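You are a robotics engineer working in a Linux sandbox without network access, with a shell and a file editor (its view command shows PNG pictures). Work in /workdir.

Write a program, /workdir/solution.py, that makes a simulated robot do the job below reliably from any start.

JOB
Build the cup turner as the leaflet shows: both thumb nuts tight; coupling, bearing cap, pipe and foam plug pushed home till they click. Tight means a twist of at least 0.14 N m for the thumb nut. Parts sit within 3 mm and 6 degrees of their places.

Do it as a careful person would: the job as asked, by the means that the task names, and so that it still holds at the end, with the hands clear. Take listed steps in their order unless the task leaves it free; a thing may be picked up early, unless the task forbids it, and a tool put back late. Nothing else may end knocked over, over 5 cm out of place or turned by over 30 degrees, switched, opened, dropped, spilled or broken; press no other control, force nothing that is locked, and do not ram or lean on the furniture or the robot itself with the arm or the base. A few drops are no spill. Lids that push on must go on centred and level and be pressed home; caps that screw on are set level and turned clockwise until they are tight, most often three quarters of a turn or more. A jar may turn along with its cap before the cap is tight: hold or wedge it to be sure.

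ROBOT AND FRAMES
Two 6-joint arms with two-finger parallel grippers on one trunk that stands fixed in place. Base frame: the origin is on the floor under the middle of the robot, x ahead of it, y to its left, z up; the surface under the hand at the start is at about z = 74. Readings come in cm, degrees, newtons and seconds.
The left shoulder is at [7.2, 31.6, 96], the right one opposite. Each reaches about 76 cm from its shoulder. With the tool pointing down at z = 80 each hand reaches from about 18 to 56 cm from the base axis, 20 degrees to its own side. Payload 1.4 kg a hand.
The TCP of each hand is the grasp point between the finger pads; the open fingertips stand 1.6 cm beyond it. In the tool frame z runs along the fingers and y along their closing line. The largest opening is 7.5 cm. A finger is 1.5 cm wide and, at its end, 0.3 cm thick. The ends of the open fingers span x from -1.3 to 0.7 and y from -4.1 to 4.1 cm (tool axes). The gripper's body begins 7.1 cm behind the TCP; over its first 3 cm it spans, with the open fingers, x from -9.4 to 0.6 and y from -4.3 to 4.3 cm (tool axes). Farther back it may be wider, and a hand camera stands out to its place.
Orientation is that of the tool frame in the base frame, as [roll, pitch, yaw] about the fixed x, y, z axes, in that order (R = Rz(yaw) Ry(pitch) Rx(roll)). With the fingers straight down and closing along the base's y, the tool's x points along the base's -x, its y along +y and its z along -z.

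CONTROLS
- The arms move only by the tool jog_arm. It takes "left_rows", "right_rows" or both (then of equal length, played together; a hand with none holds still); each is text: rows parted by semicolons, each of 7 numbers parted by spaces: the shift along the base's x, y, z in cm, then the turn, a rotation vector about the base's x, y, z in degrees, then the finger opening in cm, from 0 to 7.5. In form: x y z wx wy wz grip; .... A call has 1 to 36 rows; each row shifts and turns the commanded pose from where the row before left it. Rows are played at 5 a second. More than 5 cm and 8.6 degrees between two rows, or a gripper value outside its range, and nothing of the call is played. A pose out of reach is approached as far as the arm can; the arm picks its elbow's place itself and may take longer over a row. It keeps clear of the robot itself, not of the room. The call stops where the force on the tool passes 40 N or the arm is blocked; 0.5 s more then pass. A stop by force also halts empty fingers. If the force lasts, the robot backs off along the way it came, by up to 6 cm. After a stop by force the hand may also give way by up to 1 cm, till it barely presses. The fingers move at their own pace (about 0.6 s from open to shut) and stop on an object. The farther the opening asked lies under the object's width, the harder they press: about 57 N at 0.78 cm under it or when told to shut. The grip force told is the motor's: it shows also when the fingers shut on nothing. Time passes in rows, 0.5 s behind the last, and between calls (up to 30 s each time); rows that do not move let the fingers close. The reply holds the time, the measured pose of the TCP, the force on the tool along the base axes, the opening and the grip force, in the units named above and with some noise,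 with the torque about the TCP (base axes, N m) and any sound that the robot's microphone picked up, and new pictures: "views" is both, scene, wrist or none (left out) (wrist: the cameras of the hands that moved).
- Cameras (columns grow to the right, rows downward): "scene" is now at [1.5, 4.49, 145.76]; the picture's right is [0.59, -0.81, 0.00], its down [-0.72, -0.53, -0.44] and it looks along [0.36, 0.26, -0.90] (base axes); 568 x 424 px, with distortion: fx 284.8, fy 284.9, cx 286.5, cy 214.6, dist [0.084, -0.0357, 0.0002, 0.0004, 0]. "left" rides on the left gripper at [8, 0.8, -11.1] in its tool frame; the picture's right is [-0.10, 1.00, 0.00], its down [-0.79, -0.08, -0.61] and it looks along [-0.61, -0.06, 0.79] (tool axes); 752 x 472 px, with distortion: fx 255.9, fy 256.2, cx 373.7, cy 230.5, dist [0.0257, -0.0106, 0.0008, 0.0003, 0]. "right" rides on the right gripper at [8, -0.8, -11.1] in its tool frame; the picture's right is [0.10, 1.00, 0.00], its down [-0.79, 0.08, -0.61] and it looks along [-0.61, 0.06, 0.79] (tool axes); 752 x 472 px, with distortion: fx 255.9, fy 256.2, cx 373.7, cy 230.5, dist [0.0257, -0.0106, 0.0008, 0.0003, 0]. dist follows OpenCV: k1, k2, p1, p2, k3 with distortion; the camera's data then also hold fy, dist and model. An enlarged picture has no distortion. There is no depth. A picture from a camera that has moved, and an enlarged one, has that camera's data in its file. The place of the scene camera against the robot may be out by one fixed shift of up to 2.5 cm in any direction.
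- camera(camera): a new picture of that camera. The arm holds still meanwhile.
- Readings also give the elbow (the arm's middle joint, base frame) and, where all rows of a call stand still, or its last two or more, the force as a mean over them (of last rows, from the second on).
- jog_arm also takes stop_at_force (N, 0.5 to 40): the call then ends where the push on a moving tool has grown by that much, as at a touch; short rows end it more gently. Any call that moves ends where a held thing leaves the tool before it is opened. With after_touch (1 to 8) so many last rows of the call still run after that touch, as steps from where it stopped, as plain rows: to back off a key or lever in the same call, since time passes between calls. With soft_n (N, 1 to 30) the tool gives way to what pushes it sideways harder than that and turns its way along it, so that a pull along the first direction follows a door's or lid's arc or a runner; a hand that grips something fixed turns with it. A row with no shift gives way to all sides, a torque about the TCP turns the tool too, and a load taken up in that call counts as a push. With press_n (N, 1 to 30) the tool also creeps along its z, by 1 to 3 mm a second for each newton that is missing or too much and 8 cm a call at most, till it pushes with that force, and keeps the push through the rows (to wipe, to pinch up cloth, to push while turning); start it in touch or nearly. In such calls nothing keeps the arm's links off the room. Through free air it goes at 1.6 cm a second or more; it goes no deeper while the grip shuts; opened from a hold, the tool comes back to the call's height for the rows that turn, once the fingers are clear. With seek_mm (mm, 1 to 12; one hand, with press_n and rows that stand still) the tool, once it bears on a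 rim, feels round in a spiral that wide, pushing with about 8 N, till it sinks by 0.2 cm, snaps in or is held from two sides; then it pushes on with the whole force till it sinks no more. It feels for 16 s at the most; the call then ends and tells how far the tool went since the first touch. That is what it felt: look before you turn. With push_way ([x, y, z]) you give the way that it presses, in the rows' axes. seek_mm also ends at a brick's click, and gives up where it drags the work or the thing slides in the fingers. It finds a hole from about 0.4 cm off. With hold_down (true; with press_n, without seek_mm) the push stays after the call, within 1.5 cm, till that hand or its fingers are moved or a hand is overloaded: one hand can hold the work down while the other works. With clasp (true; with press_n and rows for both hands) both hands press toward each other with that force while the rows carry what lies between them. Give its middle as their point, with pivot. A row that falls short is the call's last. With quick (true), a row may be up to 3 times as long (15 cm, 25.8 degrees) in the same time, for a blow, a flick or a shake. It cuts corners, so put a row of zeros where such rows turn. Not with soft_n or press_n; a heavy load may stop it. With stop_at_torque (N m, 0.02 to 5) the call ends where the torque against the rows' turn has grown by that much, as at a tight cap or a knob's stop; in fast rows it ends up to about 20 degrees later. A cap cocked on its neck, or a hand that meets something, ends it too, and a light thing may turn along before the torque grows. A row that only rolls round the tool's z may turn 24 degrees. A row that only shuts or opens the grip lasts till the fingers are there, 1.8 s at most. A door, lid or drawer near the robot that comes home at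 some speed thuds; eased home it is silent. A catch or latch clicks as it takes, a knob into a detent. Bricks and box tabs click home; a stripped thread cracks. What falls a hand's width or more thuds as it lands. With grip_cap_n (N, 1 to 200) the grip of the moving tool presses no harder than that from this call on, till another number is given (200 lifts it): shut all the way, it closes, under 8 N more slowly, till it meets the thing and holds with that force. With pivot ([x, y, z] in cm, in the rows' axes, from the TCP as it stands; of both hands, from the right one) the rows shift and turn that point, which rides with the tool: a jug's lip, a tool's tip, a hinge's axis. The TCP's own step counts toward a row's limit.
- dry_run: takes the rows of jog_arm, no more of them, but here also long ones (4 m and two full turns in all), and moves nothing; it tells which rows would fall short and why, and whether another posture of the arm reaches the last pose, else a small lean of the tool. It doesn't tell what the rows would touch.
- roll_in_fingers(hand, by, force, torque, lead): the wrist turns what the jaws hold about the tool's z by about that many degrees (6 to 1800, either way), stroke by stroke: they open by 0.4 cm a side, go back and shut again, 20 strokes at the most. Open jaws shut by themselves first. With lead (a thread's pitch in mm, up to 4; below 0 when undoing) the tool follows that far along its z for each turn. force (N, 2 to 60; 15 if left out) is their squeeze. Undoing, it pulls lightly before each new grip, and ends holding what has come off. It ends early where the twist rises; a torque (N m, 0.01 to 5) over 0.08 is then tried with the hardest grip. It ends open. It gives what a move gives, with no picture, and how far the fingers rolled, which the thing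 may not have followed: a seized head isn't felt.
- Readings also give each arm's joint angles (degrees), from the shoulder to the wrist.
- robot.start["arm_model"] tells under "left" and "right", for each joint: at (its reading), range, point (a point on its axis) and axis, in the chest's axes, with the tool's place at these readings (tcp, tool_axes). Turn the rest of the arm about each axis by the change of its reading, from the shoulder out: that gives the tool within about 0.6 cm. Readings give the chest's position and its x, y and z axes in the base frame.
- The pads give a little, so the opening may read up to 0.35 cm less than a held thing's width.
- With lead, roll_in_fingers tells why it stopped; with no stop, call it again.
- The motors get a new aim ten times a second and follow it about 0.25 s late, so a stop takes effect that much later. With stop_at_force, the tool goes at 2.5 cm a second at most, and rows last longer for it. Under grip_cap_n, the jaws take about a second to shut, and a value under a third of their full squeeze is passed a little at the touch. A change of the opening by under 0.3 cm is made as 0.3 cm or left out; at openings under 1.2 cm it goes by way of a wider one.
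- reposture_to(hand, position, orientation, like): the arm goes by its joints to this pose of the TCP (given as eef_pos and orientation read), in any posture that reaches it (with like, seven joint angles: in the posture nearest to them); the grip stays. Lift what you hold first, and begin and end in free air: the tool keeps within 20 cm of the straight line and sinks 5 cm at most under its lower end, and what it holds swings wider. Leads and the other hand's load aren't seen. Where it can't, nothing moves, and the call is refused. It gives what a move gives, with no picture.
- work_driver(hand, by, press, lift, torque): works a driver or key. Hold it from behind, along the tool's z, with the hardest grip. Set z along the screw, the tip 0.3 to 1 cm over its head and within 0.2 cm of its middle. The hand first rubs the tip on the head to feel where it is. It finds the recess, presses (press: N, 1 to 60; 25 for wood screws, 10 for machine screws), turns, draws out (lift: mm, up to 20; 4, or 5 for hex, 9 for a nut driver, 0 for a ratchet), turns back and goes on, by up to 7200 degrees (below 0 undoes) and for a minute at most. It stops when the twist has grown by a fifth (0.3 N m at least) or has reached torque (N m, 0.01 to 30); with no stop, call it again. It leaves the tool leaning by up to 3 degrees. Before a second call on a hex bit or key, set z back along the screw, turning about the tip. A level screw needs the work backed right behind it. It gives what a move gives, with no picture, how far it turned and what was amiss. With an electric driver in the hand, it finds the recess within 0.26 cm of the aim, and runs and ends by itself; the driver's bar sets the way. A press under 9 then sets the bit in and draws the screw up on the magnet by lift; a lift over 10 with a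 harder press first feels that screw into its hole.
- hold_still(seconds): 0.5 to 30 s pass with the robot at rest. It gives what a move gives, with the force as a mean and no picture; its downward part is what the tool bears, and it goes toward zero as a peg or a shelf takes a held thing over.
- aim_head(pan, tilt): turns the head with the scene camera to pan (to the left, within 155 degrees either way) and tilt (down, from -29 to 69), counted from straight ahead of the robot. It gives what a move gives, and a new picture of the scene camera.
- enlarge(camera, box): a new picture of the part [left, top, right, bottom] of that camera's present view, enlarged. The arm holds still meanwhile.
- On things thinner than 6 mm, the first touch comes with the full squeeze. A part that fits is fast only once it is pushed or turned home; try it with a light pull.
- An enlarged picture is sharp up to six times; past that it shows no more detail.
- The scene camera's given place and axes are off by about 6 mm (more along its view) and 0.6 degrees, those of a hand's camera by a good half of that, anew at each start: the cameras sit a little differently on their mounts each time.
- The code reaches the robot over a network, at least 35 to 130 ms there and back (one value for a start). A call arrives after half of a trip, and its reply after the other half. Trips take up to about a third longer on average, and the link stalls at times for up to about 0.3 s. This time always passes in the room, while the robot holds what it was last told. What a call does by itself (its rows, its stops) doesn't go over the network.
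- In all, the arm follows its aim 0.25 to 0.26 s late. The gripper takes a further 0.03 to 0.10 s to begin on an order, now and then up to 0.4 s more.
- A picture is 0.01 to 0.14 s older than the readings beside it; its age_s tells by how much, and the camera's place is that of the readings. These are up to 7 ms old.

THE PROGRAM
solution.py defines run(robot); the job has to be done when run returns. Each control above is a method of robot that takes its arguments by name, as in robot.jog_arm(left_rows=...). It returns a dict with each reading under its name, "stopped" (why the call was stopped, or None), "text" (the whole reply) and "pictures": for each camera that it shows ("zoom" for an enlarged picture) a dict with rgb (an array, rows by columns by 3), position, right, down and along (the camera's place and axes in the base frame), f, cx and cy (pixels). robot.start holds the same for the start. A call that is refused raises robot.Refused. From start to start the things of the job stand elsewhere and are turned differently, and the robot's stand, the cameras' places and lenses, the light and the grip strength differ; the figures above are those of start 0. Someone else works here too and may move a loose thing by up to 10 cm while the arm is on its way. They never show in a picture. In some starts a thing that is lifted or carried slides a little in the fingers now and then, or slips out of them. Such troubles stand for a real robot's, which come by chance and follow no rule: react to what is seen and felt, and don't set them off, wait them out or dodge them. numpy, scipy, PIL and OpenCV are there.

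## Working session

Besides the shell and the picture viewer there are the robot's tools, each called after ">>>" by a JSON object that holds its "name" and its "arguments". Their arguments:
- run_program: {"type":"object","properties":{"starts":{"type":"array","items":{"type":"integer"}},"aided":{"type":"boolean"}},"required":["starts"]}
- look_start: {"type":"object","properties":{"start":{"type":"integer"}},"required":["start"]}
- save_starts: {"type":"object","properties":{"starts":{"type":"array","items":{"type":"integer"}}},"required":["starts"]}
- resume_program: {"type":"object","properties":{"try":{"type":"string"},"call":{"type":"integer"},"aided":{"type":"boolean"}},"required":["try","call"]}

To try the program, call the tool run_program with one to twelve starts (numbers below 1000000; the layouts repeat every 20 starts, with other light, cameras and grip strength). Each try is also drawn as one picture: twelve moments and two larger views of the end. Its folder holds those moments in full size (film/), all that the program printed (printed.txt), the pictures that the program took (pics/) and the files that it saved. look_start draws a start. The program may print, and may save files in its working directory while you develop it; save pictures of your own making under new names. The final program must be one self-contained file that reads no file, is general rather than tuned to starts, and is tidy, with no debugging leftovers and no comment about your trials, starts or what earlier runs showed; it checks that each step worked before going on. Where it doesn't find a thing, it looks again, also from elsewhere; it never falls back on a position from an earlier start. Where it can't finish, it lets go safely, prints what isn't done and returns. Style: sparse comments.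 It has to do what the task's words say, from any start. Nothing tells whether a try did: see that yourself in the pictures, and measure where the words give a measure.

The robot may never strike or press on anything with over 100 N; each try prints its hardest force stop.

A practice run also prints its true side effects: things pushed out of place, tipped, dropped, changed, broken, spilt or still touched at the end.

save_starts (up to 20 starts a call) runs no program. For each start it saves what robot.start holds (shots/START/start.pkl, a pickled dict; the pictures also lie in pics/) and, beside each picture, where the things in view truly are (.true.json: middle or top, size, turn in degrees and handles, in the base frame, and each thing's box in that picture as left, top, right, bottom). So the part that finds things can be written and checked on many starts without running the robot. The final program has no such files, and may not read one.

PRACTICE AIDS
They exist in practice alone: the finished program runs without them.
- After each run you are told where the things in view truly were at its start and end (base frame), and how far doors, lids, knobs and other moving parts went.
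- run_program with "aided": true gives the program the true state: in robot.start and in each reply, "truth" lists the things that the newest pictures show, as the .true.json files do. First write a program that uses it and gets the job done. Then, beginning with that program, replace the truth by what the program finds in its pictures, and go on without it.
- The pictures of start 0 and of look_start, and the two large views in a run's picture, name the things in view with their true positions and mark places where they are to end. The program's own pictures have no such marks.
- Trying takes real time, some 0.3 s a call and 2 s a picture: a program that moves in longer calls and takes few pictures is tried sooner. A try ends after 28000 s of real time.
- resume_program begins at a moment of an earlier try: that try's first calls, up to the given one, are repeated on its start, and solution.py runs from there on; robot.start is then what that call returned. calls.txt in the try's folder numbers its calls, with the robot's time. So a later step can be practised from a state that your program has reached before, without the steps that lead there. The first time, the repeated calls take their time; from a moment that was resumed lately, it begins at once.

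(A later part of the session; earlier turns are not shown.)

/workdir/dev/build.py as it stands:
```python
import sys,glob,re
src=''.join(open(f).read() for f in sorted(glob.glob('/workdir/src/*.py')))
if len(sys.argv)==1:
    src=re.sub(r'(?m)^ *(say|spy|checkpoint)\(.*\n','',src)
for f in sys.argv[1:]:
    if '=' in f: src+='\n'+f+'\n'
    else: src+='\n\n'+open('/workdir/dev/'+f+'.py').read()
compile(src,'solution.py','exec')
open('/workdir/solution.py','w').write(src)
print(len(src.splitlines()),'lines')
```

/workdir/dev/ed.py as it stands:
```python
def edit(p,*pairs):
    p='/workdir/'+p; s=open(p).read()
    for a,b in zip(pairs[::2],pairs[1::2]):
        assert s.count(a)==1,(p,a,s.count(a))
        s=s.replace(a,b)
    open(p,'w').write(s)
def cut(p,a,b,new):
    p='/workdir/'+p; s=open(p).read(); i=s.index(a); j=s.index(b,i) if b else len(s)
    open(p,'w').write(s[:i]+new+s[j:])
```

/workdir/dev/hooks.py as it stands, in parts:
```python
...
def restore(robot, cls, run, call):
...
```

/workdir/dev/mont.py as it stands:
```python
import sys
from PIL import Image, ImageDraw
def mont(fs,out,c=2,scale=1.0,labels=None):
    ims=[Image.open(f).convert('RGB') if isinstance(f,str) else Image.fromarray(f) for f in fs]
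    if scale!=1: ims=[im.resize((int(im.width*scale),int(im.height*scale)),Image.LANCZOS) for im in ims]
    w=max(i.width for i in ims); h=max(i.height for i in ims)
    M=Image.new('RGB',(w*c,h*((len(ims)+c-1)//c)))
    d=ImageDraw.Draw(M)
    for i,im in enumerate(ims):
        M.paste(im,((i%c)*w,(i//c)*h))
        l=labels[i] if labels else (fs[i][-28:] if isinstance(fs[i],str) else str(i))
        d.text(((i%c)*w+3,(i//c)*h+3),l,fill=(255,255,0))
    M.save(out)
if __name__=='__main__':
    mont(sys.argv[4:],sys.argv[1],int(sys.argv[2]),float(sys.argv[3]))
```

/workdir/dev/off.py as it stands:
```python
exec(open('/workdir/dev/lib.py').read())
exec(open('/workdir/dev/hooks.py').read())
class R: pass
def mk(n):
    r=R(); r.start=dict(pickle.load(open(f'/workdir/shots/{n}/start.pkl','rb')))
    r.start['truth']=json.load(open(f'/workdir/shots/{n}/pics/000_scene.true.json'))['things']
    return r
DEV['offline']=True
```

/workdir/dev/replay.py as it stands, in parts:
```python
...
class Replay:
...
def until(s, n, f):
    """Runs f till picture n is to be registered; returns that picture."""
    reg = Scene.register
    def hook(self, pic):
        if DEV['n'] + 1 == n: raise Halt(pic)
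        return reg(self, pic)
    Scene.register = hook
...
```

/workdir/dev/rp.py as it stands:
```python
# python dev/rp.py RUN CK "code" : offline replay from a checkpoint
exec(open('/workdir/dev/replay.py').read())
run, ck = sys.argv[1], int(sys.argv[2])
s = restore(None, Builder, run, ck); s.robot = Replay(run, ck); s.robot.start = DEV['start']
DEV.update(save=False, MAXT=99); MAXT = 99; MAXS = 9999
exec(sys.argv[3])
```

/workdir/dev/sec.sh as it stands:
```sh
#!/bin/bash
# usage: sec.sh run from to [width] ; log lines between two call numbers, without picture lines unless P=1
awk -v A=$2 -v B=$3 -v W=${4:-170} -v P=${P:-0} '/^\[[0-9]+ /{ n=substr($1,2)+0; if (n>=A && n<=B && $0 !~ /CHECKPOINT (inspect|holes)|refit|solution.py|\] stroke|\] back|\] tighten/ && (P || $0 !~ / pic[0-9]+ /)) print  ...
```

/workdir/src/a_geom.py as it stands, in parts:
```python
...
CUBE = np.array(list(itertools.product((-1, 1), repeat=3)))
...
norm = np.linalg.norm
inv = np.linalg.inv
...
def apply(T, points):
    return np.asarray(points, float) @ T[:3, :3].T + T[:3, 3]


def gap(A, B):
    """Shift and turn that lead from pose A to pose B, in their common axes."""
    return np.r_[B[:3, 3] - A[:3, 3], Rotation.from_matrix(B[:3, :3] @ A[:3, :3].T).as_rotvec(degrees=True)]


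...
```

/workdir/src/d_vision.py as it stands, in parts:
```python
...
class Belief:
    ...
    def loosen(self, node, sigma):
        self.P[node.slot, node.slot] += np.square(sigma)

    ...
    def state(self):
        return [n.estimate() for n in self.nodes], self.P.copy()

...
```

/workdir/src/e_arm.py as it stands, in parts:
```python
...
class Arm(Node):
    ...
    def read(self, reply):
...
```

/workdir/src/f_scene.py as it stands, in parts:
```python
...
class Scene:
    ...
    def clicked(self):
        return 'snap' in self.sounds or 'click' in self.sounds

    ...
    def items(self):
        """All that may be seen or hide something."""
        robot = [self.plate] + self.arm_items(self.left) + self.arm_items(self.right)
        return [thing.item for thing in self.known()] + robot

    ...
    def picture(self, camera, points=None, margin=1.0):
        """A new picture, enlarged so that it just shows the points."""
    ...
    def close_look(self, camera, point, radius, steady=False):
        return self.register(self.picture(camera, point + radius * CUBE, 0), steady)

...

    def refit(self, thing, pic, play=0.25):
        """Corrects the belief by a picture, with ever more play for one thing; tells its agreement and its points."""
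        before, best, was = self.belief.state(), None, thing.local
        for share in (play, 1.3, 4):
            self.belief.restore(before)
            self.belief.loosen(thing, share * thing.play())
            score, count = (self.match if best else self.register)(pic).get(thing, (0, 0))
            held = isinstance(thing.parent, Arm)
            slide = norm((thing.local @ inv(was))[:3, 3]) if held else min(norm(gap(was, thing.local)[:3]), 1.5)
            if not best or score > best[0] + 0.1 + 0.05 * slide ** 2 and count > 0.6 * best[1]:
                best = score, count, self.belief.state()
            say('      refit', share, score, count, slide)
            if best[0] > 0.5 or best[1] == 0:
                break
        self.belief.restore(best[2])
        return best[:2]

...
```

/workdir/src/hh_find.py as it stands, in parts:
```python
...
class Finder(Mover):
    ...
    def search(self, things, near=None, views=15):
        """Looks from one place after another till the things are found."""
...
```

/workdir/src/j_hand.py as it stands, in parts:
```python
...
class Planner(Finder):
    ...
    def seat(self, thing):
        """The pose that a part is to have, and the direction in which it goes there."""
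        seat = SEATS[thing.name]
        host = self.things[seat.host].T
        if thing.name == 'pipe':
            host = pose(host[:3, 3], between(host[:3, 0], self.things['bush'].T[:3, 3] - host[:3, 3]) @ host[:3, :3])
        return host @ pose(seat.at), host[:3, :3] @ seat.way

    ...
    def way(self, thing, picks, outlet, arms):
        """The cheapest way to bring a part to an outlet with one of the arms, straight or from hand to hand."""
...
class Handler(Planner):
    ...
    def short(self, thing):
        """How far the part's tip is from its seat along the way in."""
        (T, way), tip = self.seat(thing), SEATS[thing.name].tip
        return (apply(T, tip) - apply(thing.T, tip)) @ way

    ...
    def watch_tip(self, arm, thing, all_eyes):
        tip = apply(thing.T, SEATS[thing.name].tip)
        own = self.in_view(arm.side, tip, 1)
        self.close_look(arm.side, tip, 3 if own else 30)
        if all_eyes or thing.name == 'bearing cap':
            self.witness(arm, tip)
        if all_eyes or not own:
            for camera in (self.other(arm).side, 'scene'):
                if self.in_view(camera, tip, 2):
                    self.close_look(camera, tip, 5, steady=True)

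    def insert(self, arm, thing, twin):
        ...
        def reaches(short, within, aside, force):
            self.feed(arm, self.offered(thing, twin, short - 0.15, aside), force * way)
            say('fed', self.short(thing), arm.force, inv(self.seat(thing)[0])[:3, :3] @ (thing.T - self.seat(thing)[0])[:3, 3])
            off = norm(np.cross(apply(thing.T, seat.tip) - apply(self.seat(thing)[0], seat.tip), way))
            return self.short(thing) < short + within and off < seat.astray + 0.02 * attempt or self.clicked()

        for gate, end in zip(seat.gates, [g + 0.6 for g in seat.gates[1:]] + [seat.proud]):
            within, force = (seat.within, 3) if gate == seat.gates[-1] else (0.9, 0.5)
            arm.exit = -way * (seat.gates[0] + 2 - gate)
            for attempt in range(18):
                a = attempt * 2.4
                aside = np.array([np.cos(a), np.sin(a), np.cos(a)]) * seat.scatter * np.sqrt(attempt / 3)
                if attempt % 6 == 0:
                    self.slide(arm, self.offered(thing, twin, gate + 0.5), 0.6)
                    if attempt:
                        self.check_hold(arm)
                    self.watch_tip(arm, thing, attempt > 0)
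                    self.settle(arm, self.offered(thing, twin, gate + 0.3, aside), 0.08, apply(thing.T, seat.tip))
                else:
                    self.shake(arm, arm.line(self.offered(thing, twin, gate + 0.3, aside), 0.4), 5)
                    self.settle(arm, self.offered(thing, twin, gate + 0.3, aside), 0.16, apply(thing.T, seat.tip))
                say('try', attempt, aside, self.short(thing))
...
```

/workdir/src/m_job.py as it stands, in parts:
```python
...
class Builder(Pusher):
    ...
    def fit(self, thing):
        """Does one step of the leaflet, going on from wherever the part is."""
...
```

```bash
cd /workdir && sed -i 's/    def hook(self, pic):/    def hook(self, pic, *a, **k):/; s/        return reg(self, pic)$/        return reg(self, pic, *a, **k)/' dev/replay.py && export OMP_NUM_THREADS=1 OPENBLAS_NUM_THREADS=1 && cat > /tmp/c1.py <<'EOF'
bar = s.things['clamp bar']; s.whim = 0; s.sounds = ''
for a in s.arms: a.aim = a.q
_s = say
def say(*a):
    if 'pic' in a[0] or 'hold' in a[0]: _s(*[str(x)[:200] for x in a])
for n in (46, 48, 50):
    s2 = restore(None, Builder, run, ck); s2.robot = Replay(run, ck); s2.robot.start = DEV['start']; s2.whim = 0; s2.sounds = ''
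    for a in s2.arms: a.aim = a.q
    bar = s2.things['clamp bar']
    say0, say = say, lambda *a: None
    pic = until(s2, n, lambda: s2.fit(bar))
    say = say0
    st, was = s2.belief.state(), bar.local
    for play in (0, 1, 1.5):
        s2.belief.restore(st); s2.belief.loosen(bar, play * bar.play())
        sc = _register(s2, pic)
        print(n, play, sc.get(bar), gap(was, bar.local))
EOF
timeout 500 python dev/rp.py 069_start123 182 "$(cat /tmp/c1.py)" 2>&1 | tail -20
```

```text
46 0 (0.5840738444201761, 166) [ 0.01 -0.   -0.03 -0.09  0.05  0.14]
46 1 (0.697321746230457, 170) [-0.22 -0.01  0.02 -0.46  1.94  0.53]
46 1.5 (0.6982891125778674, 171) [-0.22 -0.01  0.02 -0.57  1.96  0.54]
48 0 (0.5653359932335104, 74) [-0.    0.    0.   -0.01 -0.05 -0.  ]
48 1 (0.7432798150841062, 72) [-0.26 -0.    0.09  0.02  1.85  0.14]
48 1.5 (0.7410613481752937, 71) [-0.26 -0.    0.11  0.01  1.79  0.14]
50 0 (0.5291383801134667, 180) [ 0.01  0.   -0.01 -0.23  1.14  0.11]
50 1 (0.6982646478008008, 186) [-0.25  0.02  0.05 -0.    1.48  0.28]
50 1.5 (0.7002088022187472, 185) [-0.25  0.05  0.06 -0.05  1.5   0.22]
```

```bash
cd /workdir && cat > /tmp/e4.py <<'EOF'
exec(open('/workdir/dev/ed.py').read())
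edit('src/f_scene.py',
"def refit(self, thing, pic, play=0.25):", "def refit(self, thing, pic, play=0.25, enough=0.5):",
"if best[0] > 0.5 or best[1] == 0:", "if best[0] > enough or best[1] == 0:")
edit('src/j_hand.py',
"""        self.close_look(arm.side, tip, 3 if own else 30)
""", """        pic = self.picture(arm.side, tip + (3 if own else 30) * CUBE, 0)
        self.refit(thing, pic, 0, 0.68 if all_eyes else -1)
""")
EOF
python /tmp/e4.py; python dev/build.py; python dev/lint.py; grep -n "def watch_tip" -A16 src/j_hand.py; dev/sec.sh 069_start115 160 245 150 | grep -v route | awk '/TROUBLE|hold|weigh|again|sits|ways|grip|try (0|6|12|17) / {print; getline; if (/fed/) print}' | head -30; dev/sec.sh 069_start112 566 715 150 | grep -E 'ways|TROUBLE'
```

```text
2835 lines
unused consts []
undefined set()
unused attrs set()
long []
442:    def watch_tip(self, arm, thing, all_eyes):
443-        tip = apply(thing.T, SEATS[thing.name].tip)
444-        own = self.in_view(arm.side, tip, 1)
445-        pic = self.picture(arm.side, tip + (3 if own else 30) * CUBE, 0)
446-        self.refit(thing, pic, 0, 0.68 if all_eyes else -1)
447-        if all_eyes or thing.name == 'bearing cap':
448-            self.witness(arm, tip)
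449-        if all_eyes or not own:
450-            for camera in (self.other(arm).side, 'scene'):
451-                if self.in_view(camera, tip, 2):
452-                    self.close_look(camera, tip, 5, steady=True)
453-
454-    def insert(self, arm, thing, twin):
455-        """Feeds the held part into its seat with a light push, trying a little to the side where it catches."""
456-        seat, way = SEATS[thing.name], self.seat(thing)[1]
457-        bite = 0.6 if seat.way[2] else 1.6
458-
[160 342s] try 0 [0. 0. 0.] 1.85
[161 344s] fed 1.46 [ 2.5 -0.4 2.3] [0.17 0.22 1.46]
[177 380s] hold [-0. -0. -0.04 0.02 -0.18 0.03] 0.00
[201 435s] hold [-0. -0. 0. 0.05 -0.06 -0.02] 0.00
[222 483s] try 17 [-0.24 0.01 -0. ] 1.79
[223 486s] fed 1.44 [ 0.4 -0.1 0.6] [-0.05 0.46 1.44]
[223 486s] TROUBLE the pipe upright does not go in
[230 499s] hold [-0.03 -0. 0.03 -0.01 -0.08 0.06] 0.00
[568 1389s] TROUBLE the bearing cap does not click
[570 1392s] ways bearing cap target (4 0) ()
[570 1392s] ways bearing cap outlet (4 0) ((42.14 left True))
[583 1432s] ways bearing cap target (1 0) ()
[583 1432s] ways bearing cap outlet (1 0) ((37.64 left True))
[603 1488s] ways bearing cap target (0 1) ()
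[603 1488s] ways bearing cap outlet (0 1) ((27.20 right False))
[611 1511s] ways bearing cap target (0 4) ()
[611 1511s] ways bearing cap outlet (0 4) ((30.12 right False) (25.36 right True))
[623 1538s] ways bearing cap target (0 1) ()
[623 1538s] ways bearing cap outlet (0 1) ((26.96 right False) (19.96 right True))
[641 1586s] ways bearing cap target (1 0) ()
[641 1586s] ways bearing cap outlet (1 0) ((35.29 left True))
[658 1627s] ways bearing cap target (0 1) ()
[658 1627s] ways bearing cap outlet (0 1) ((27.02 right False))
[666 1647s] ways bearing cap target (0 8) ()
[666 1647s] ways bearing cap outlet (0 8) ((29.78 right False) (24.92 right True))
[677 1671s] ways bearing cap target (0 1) ()
[677 1671s] ways bearing cap outlet (0 1) ((26.89 right False) (19.82 right True))
[697 1721s] ways bearing cap target (1 0) ()
[697 1721s] ways bearing cap outlet (1 0) ((10.54 left False))
[705 1740s] TROUBLE no grip is found for the bearing cap
[707 1742s] ways bearing cap target (38 0) ((4.57 left False))
```

```bash
cd /workdir && P=1 dev/sec.sh 069_start115 140 262 230 | grep -v route | grep -vE 'try ([1-57-9]|1[013-7]) ' | awk '!/fed/ || ++k%6==1'
```

```text
[141 293s] pic25 left x1.0 2.4s base:0.65/331(0.08) leaflet:0.86/44(0.09) B1:0.73/154(0.04) B2:0.84/62(0.12) PU:0.65/171(0.04) motor:0.57/97(0.05) pipe:0.56/61(0.12) foam:0.54/47(0.11) bar:0.79/12(0.03) n1:0.57/58(0.04) L:0.67/1
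[141 293s] motor upright sits [-0.04 -0. 0. 0.01 -0.05 0.53]
[141 293s] CHECKPOINT pipe upright
[141 293s] ways pipe upright target (36 0) ((1.05 left False))
[145 310s] pic26 left x1.0 1.4s base:0.55/95(0.43) leaflet:0.86/76(0.50) B1:0.88/256(0.35) PU:0.61/145(0.35) MU:0.81/85(0.37) motor:0.52/82(0.34) n1:0.73/19(0.33) L:0.72/127
[147 312s] pic27 left x1.6 0.9s base:0.57/57(0.13) leaflet:0.92/46(0.10) B1:0.86/305(0.08) PU:0.60/258(0.05) motor:0.50/144(0.04) L:0.63/197
[150 318s] gripped pipe upright 1.20 1.18 [-0.03 -0.05 -0.08 -0.13 0.11 0.11]
[151 320s] lifted [ 1. -0.1 -0.7] [ 0. 0.02 0.63 0.01 0.11 -0.1 ]
[152 321s] ways pipe upright target (1 0) ((0.74 left False))
[154 328s] pic28 left x1.0 1.1s base:0.70/341(0.21) leaflet:0.89/79(0.25) B1:0.71/56(0.22) B2:0.85/144(0.21) MU:0.63/259(0.19) motor:0.55/118(0.22) pipe:0.59/87(0.21) foam:0.65/140(0.20) coup:0.38/18(0.20) tray:0.60/24(0.20) n1:
[154 328s] pic29 left x1.0 1.1s base:0.72/339(0.01) leaflet:0.89/79(0.01) B1:0.72/56(0.01) B2:0.86/144(0.02) PU:0.59/164(0.00) MU:0.64/258(0.01) motor:0.55/118(0.01) pipe:0.59/87(0.02) foam:0.65/140(0.01) coup:0.36/17(0.01) tray
[154 328s] hold [-0.06 -0.02 -0.02 0.07 0.02 0.41] 0.00
[156 331s] pic30 left x3.6 0.6s base:0.70/248(0.09) PU:0.65/257(0.06) L:0.69/19
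[160 342s] try 0 [0. 0. 0.] 1.85
[161 344s] fed 1.46 [ 2.5 -0.4 2.3] [0.17 0.22 1.46]
[177 380s] pic31 left x1.0 4.8s base:0.67/404(0.14) leaflet:0.88/72(0.20) B1:0.62/57(0.09) B2:0.85/144(0.22) PU:0.58/164(0.04) MU:0.61/289(0.12) motor:0.68/40(0.12) pipe:0.59/77(0.24) foam:0.69/149(0.20) n1:0.49/44(0.09) L:0.59/
[177 380s] hold [-0. -0. -0.04 0.02 -0.18 0.03] 0.00
[178 380s] pic32 left x3.6 0.9s base:0.53/265(0.02) PU:0.69/255(0.10) L:0.69/17
[181 391s] pic33 right x1.0 3.0s base:0.66/179(0.04) leaflet:0.71/170(0.08) B1:0.74/24(0.08) PU:0.66/70(0.07) cap:0.58/10(0.09) bar:0.51/11(0.11) n2:0.64/21(0.06) R:0.54/162 foam:0.64/42(0.10)
[182 391s] pic34 right x3.3 1.1s base:0.55/426(0.03) leaflet:0.85/164(0.04) B1:0.78/62(0.06) PU:0.65/129(0.06) cap:0.48/20(0.05) n2:0.54/70(0.05) R:0.53/69
[183 391s] pic35 scene x5.9 0.6s base:0.60/311(0.01) B1:0.70/74(0.01) B2:0.52/28(0.04) PU:0.58/111(0.02) MU:0.69/174(0.01)
[185 398s] try 6 [-0.04 0.14 -0. ] 1.86
[186 401s] fed 1.41 [-0.1 -0.9 1. ] [0.09 0.64 1.41]
[201 435s] pic36 left x1.0 2.4s base:0.63/401(0.12) leaflet:0.88/74(0.10) B1:0.61/55(0.15) B2:0.80/140(0.18) PU:0.57/165(0.00) MU:0.64/294(0.11) motor:0.58/34(0.12) pipe:0.56/80(0.16) foam:0.61/136(0.15) tray:0.60/13(0.19) n1:0.
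[201 435s] hold [-0. -0. 0. 0.05 -0.06 -0.02] 0.00
[202 435s] pic37 left x3.5 0.6s base:0.64/295(0.01) PU:0.67/257(0.06) L:0.70/18
[203 435s] pic38 right x3.3 1.3s base:0.57/431(0.04) leaflet:0.89/186(0.06) B1:0.79/54(0.08) PU:0.64/129(0.08) MU:0.69/35(0.05) cap:0.51/24(0.08) n2:0.51/70(0.06) R:0.53/67
[204 435s] pic39 scene x5.9 0.3s base:0.61/312(0.01) B1:0.69/74(0.00) B2:0.59/26(0.02) PU:0.62/110(0.00) MU:0.70/182(0.00)
[208 447s] try 12 [-0.17 -0.1 -0. ] 1.73
[209 450s] fed 1.41 [-1.1 1.1 0.5] [-0.14 0.32 1.41]
[223 486s] TROUBLE the pipe upright does not go in
[226 488s] pic40 scene x5.2 0.5s base:0.65/297(0.01) B1:0.74/83(0.00) B2:0.62/41(0.01) PU:0.64/95(0.01) MU:0.72/159(0.01) motor:0.42/20(0.00) tray:0.85/44(0.01) n2:0.63/35(0.01)
[226 488s] ways pipe upright target (1 0) ((0.74 left False))
[230 499s] pic41 left x1.0 0.7s base:0.75/363(0.18) leaflet:0.87/77(0.23) B1:0.70/57(0.20) B2:0.86/143(0.20) PU:0.58/162(0.03) MU:0.58/265(0.17) motor:0.60/114(0.20) pipe:0.61/87(0.20) foam:0.62/140(0.17) coup:0.36/21(0.19) tray
[230 499s] pic42 left x1.0 0.3s base:0.76/363(0.02) leaflet:0.89/76(0.01) B1:0.70/57(0.01) B2:0.86/143(0.01) PU:0.58/163(0.00) MU:0.61/263(0.02) motor:0.61/114(0.01) pipe:0.61/87(0.01) foam:0.63/139(0.01) coup:0.33/21(0.01) tray
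[230 499s] hold [-0.03 -0. 0.03 -0.01 -0.08 0.06] 0.00
[232 502s] pic43 left x3.6 0.7s base:0.71/294(0.04) PU:0.70/258(0.06) L:0.71/18
[233 504s] try 0 [0. 0. 0.] 1.86
[234 507s] fed 1.41 [ 0.9 -0.3 1.9] [0.05 0.52 1.41]
[254 554s] pic44 left x1.0 2.5s base:0.74/399(0.10) leaflet:0.90/71(0.15) B1:0.58/55(0.08) B2:0.85/143(0.18) PU:0.59/163(0.03) MU:0.62/290(0.08) motor:0.64/46(0.10) pipe:0.58/75(0.20) foam:0.68/147(0.16) coup:0.24/15(0.19) tray:
[254 554s] hold [-0.01 -0. -0.03 0.02 -0.15 0.1 ] 0.00
[255 554s] pic45 left x3.5 0.2s base:0.51/259(0.01) PU:0.71/254(0.09) L:0.71/19
[258 565s] pic46 right x1.0 0.5s base:0.67/185(0.07) leaflet:0.72/170(0.16) B1:0.74/22(0.18) PU:0.68/72(0.14) cap:0.53/12(0.17) bar:0.48/10(0.21) n2:0.64/21(0.13) R:0.53/162 foam:0.60/33(0.06)
[259 565s] pic47 right x3.3 0.2s base:0.60/424(0.02) leaflet:0.85/164(0.06) B1:0.81/72(0.08) PU:0.63/127(0.06) cap:0.47/21(0.08) n2:0.49/70(0.06) R:0.54/64
[260 565s] pic48 scene x6.0 0.1s base:0.64/318(0.00) B1:0.69/70(0.01) B2:0.54/30(0.01) PU:0.59/110(0.01) MU:0.69/170(0.00)
```

```bash
cd /workdir && dev/sec.sh 069_start115 158 300 230 | grep -v route | grep -E 'try|fed|sits|TROUBLE' | paste - - | cut -c1-130; python dev/mont.py /tmp/m.png 2 1.0 runs/069_start115/v030.jpg runs/069_start115/v032.jpg runs/069_start115/v034.jpg runs/069_start115/v035.jpg
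```

```text
[160 342s] try 0 [0. 0. 0.] 1.85	[161 344s] fed 1.46 [ 2.5 -0.4 2.3] [0.17 0.22 1.46]
[164 352s] try 1 [-0.04 0.04 -0. ] 1.82	[165 355s] fed 1.48 [-1. 0.9 1.6] [0.06 0.39 1.48]
[167 359s] try 2 [ 0.01 -0.08 0. ] 1.72	[168 362s] fed 1.43 [-1.3 0.2 3.3] [0.15 0.3 1.43]
[169 364s] try 3 [0.06 0.08 0. ] 1.80	[170 367s] fed 1.48 [ 0.1 -0.1 0.5] [0.24 0.64 1.48]
[171 369s] try 4 [-0.11 -0.02 -0. ] 1.81	[172 372s] fed 1.39 [ 0.1 -0.4 0.5] [-0. 0.51 1.39]
[174 377s] try 5 [ 0.11 -0.07 0. ] 1.84	[175 380s] fed 1.49 [ 1.7 -0.8 0.6] [0.21 0.35 1.49]
[185 398s] try 6 [-0.04 0.14 -0. ] 1.86	[186 401s] fed 1.41 [-0.1 -0.9 1. ] [0.09 0.64 1.41]
[188 406s] try 7 [-0.07 -0.14 -0. ] 1.74	[189 409s] fed 1.39 [-2.1 1.1 -0.6] [-0.01 0.36 1.39]
[191 413s] try 8 [0.15 0.06 0. ] 1.77	[192 416s] fed 1.45 [-0.3 -0.4 2.4] [0.24 0.56 1.45]
[193 418s] try 9 [-0.16 0.07 -0. ] 1.72	[194 421s] fed 1.42 [-2.1 0.7 1.1] [-0.02 0.55 1.42]
[196 426s] try 10 [ 0.08 -0.17 0. ] 1.81	[197 429s] fed 1.41 [ 0.7 -0.9 1.7] [0.17 0.2 1.41]
[198 431s] try 11 [0.06 0.18 0. ] 1.86	[199 434s] fed 1.41 [ 0.6 -0.2 1.7] [0.15 0.68 1.41]
[208 447s] try 12 [-0.17 -0.1 -0. ] 1.73	[209 450s] fed 1.41 [-1.1 1.1 0.5] [-0.14 0.32 1.41]
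[212 457s] try 13 [ 0.2 -0.04 0. ] 1.86	[213 460s] fed 1.50 [-0.4 0.3 1.4] [0.36 0.43 1.5 ]
[216 467s] try 14 [-0.12 0.18 -0. ] 1.86	[217 470s] fed 1.46 [ 0. -0.6 0.4] [-0.01 0.77 1.46]
[218 472s] try 15 [-0.03 -0.22 -0. ] 1.92	[219 475s] fed 1.41 [-0.3 1.1 1.7] [0.1 0.31 1.41]
[220 478s] try 16 [0.18 0.15 0. ] 1.91	[221 481s] fed 1.49 [ 2.8 -0.7 1.7] [0.27 0.37 1.49]
[222 483s] try 17 [-0.24 0.01 -0. ] 1.79	[223 486s] fed 1.44 [ 0.4 -0.1 0.6] [-0.05 0.46 1.44]
[223 486s] TROUBLE the pipe upright does not go in	[233 504s] try 0 [0. 0. 0.] 1.86
[234 507s] fed 1.41 [ 0.9 -0.3 1.9] [0.05 0.52 1.41]	[237 514s] try 1 [-0.04 0.04 -0. ] 1.76
[238 518s] fed 1.45 [-1.6 -0.4 1.4] [0.15 0.41 1.45]	[239 520s] try 2 [ 0.01 -0.08 0. ] 1.68
[240 522s] fed 1.46 [-2.6 0.4 1. ] [0.06 0.3 1.46]	[244 532s] try 3 [0.06 0.08 0. ] 1.82
[245 535s] fed 1.38 [ 1.8 -0.9 4. ] [0.13 0.57 1.38]	[248 542s] try 4 [-0.11 -0.02 -0. ] 1.80
[249 545s] fed 1.36 [-0.3 -0.2 1.3] [0.01 0.48 1.36]	[251 550s] try 5 [ 0.11 -0.07 0. ] 1.81
[252 553s] fed 1.46 [ 1.1 -0.3 1.3] [0.25 0.33 1.46]	[263 574s] try 6 [-0.04 0.14 -0. ] 1.80
[264 577s] fed 1.39 [-0.3 0.9 -0.8] [0.01 0.61 1.39]	[265 579s] try 7 [-0.07 -0.14 -0. ] 1.67
[266 582s] fed 1.43 [0.6 0.4 1.8] [0.04 0.39 1.43]	[267 584s] try 8 [0.15 0.06 0. ] 1.69
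[268 586s] fed 1.45 [ 2. -0.9 2.2] [0.16 0.64 1.45]	[271 594s] try 9 [-0.16 0.07 -0. ] 1.93
[272 597s] fed 1.39 [-1.8 1.2 1.1] [0.02 0.65 1.39]	[274 602s] try 10 [ 0.08 -0.17 0. ] 1.76
[275 605s] fed 1.43 [ 3.3 -1.4 -0.5] [0.13 0.42 1.43]	[276 606s] try 11 [0.06 0.18 0. ] 1.74
[277 610s] fed 1.50 [0.8 0.4 1.1] [0.3 0.61 1.5 ]	[284 618s] try 12 [-0.17 -0.1 -0. ] 1.85
[285 621s] fed 1.63 [ 0.9 -0.7 1.8] [-0.01 0.49 1.63]	[289 631s] try 13 [ 0.2 -0.04 0. ] 1.82
[290 634s] fed 1.62 [-1.6 0.7 2.8] [0.4 0.13 1.62]	[291 636s] try 14 [-0.12 0.18 -0. ] 1.77
[292 639s] fed 0.90 [-0.1 -0.3 -0.3] [0. 0.06 0.9 ]	[293 642s] fed 0.07 [-3.1 0.9 3.2] [0.04 0.01 0.07]
[297 646s] pipe upright sits [ 0.06 -0.03 -0.05 -0.26 -0.12 -0.17]	
```

View /tmp/m.png

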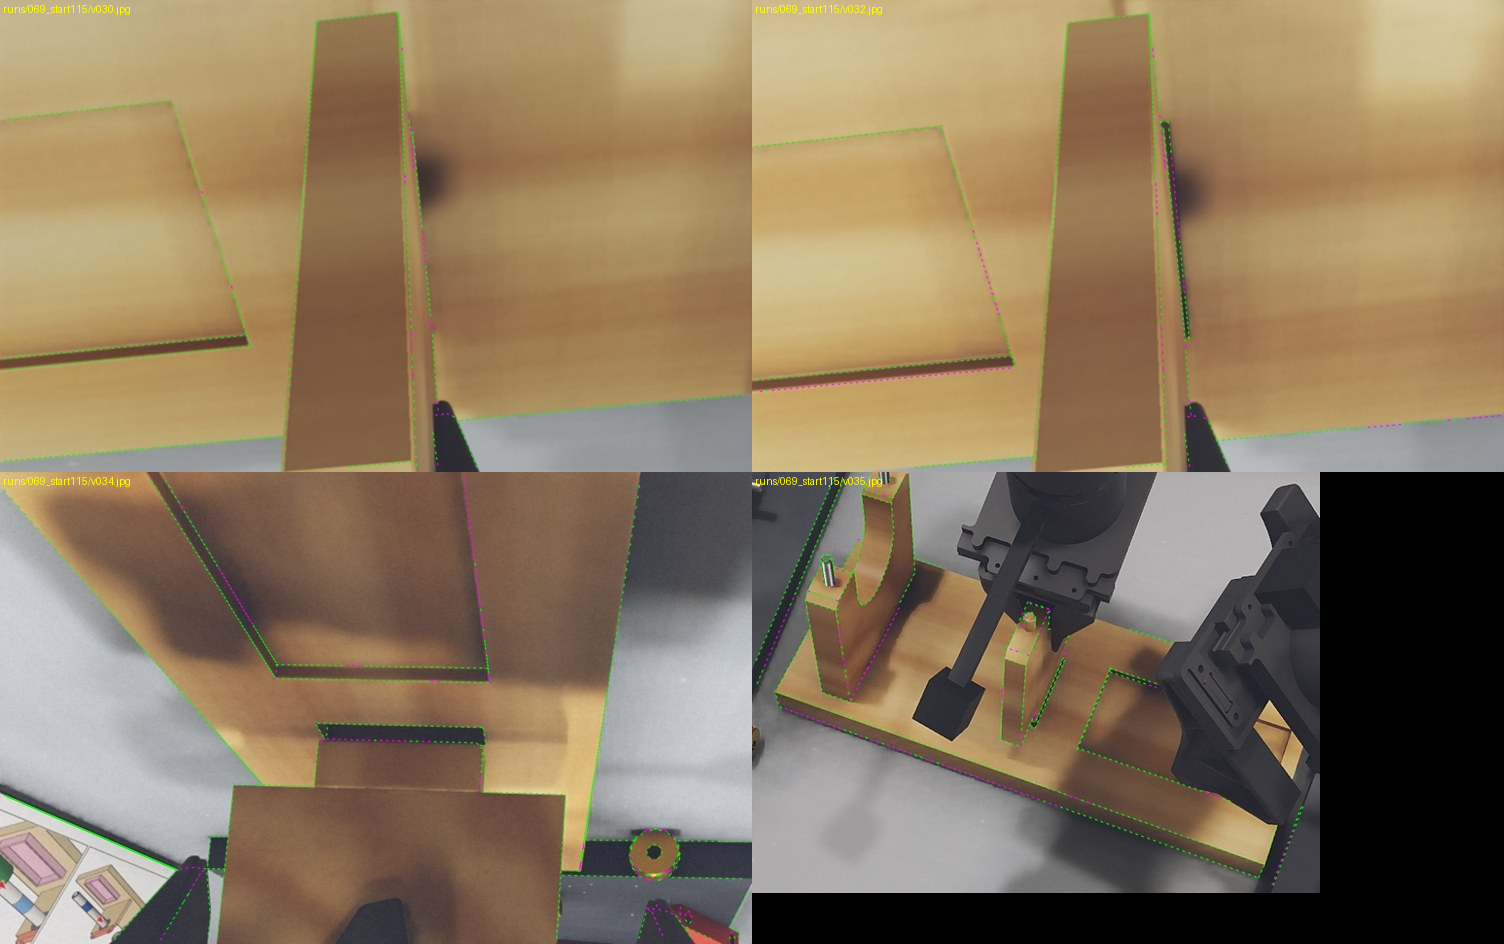

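```bash
cd /workdir && grep -h "drip tray sits" runs/06[19]_*/log.txt runs/05[5-9]_*/log.txt | sed 's/.*sits//' | tr -d '[]' | awk '{printf "%.1f/%.1f/%.2f ", $4, $5, $3}'; echo; python - <<'EOF'
import glob,re,collections
st=collections.defaultdict(list)
for f in glob.glob('/workdir/runs/06[19]_*/log.txt'):
    step=None;n=0
    for l in open(f):
        m=re.search(r'CHECKPOINT (?!inspect|holes)(.*)',l)
        if m:
            if step and n: st[step].append(n)
            step=m.group(1);n=0
        elif re.search(r'\] try \d',l): n+=1
for k,v in st.items(): print(k,sorted(v))
EOF
```

```text
0.2/-0.7/0.09 2.1/-0.2/-0.03 1.0/-0.0/0.14 -0.1/1.0/-0.01 0.2/0.2/0.05 0.1/-0.2/0.03 3.0/-1.7/0.04 1.1/0.0/0.05 -0.3/0.1/0.04 0.3/-0.8/0.04 -0.2/0.7/0.03 0.2/-0.6/0.11 2.4/-1.5/0.07 1.9/-0.7/0.07 2.9/0.4/0.00 -0.1/-1.1/0.07 -0.3/-0.2/0.04 -0.2/0.4/0.04 0.2/-1.0/0.03 3.1/-0.8/0.04 0.8/1.3/0.09 0.1/-1.0/0.03 0.5/0.2/0.06 3.2/0.1/-0.01 3.0/-0.5/0.05 0.2/-0.0/0.05 0.3/-1.6/0.09 1.2/0.4/-0.02 -0.5/1.1/-0.06 2.7/-0.2/-0.06 0.2/-0.7/0.07 0.0/-0.0/0.05 0.6/0.2/0.08 2.1/-3.7/0.06 -1.1/-1.0/0.06 0.6/-0.2/0.02 3.5/1.3/0.24 0.3/0.1/0.09 0.4/-0.0/0.08 0.2/0.2/0.05 0.6/-1.3/0.10 2.6/-1.8/-0.02 -0.1/-0.3/0.04 0.5/-0.5/0.02 -0.0/-0.2/0.02 2.8/0.5/0.05 2.3/-0.8/-0.03 1.4/-1.0/-0.02 0.6/-0.0/0.07 -0.2/-0.3/0.04 -0.2/2.4/-0.05 3.0/0.3/0.01 0.8/0.3/0.06 0.4/0.1/0.05 2.1/-0.2/0.04 0.2/-0.3/0.05 -0.0/0.5/0.02 1.3/-1.6/0.02 
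motor upright [1, 1, 1, 1, 1, 1, 1, 1, 1, 1, 1, 1, 2, 2, 2, 3, 3, 3, 4, 5, 5, 8, 13, 16]
pipe upright [1, 1, 1, 1, 1, 1, 1, 2, 2, 3, 3, 3, 3, 3, 3, 3, 3, 5, 5, 6, 7, 8, 9, 33]
drip tray [1, 1, 1, 1, 1, 1, 1, 1, 1, 1, 1, 1, 1, 1, 2, 2, 2, 2, 2, 3, 3, 3, 5, 6]
motor [1, 1, 1, 1, 1, 1, 1, 1, 1, 1, 1, 1, 1, 1, 1, 1, 1, 1, 2, 2, 2, 3, 7, 7]
clamp bar [1, 1, 1, 1, 1, 1, 1, 1, 1, 1, 1, 1, 1, 1, 1, 1, 1, 2, 2, 2, 3, 3, 3, 37]
first nut [1, 1, 1, 1, 1, 1, 1, 1, 1, 1, 1, 1, 1, 1, 1, 1, 1, 1, 1, 1, 1, 1, 2, 3]
second nut [1, 1, 1, 1, 1, 1, 1, 1, 1, 1, 1, 1, 1, 1, 1, 1, 1, 1, 1, 1, 1, 2, 3, 3]
coupling [1, 1, 1, 1, 1, 1, 1, 1, 1, 1, 1, 1, 1, 1, 1, 1, 1, 1, 1, 1, 1, 1, 1, 1]
bush [1, 1, 1, 1, 1, 1, 1, 1, 1, 1, 1, 1, 1, 1, 1, 1, 2, 3, 3, 3, 3, 3, 4, 8]
bearing cap [1, 1, 1, 1, 1, 1, 2, 2, 3, 3, 3, 3, 4, 4, 4, 5, 5, 5, 5, 6, 12, 14]
pipe [2, 2, 2, 2, 2, 2, 2, 2, 2, 2, 2, 2, 2, 2, 2, 2, 2, 2, 2, 2, 2, 3]
foam plug [1, 1, 1, 1, 1, 1, 1, 1, 1, 1, 1, 1, 1, 1, 1, 1, 1, 1, 1, 1, 2, 4]
```

```bash
cd /workdir && cat > /tmp/e5.py <<'EOF'
exec(open('/workdir/dev/ed.py').read())
edit('src/j_hand.py',
"""        bite = 0.6 if seat.way[2] else 1.6
""", """        bite, drift = 0.6 if seat.way[2] else 1.6, np.zeros(3)
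""",
"""            off = norm(np.cross(apply(thing.T, seat.tip) - apply(self.seat(thing)[0], seat.tip), way))
            return self.short(thing) < short + within and off < seat.astray + 0.02 * attempt or self.clicked()
""", """            off = (apply(inv(self.seat(thing)[0]) @ thing.T, seat.tip) - seat.tip) * (1 - np.abs(seat.way))
            drift[:] += 0.3 * (np.clip(off - aside, -0.4, 0.4) - drift)
            return self.short(thing) < short + within and norm(off) < seat.astray + 0.02 * attempt or self.clicked()
""",
"""                if attempt % 6 == 0:
""", """                if attempt > 4 and attempt % 2:  # every other try allows for how the push has made the hand drift
                    aside -= drift
                if attempt % 6 == 0:
""")
EOF
python /tmp/e5.py; python dev/build.py; python dev/lint.py; export OMP_NUM_THREADS=1 OPENBLAS_NUM_THREADS=1; timeout 300 python -u dev/mock.py 13 "motor upright" 2>&1 | grep -E 'STEP|TROUBLE|Error|line' | cut -c1-120 | tr '\n' ';'
```

```text
2838 lines
unused consts []
undefined set()
unused attrs set()
long []
[0 0s] STEP motor upright;[0 0s] STEP pipe upright;[0 0s] STEP drip tray;[0 0s] STEP motor;[0 0s] STEP clamp bar;[0 0s] STEP first nut;[0 0s] STEP second nut;[0 0s] STEP coupling;[0 0s] STEP bush;[0 0s] STEP bearing cap;[0 0s] TROUBLE the bearing cap does not click;[0 0s] STEP pipe;[0 0s] STEP foam plug;[0 0s] STEP built;
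```

```bash
cd /workdir && cp solution.py /tmp/final_1452.py && python dev/build.py hooks t8 MAXT=9 MAXS=4200
```

```text
3067 lines
```

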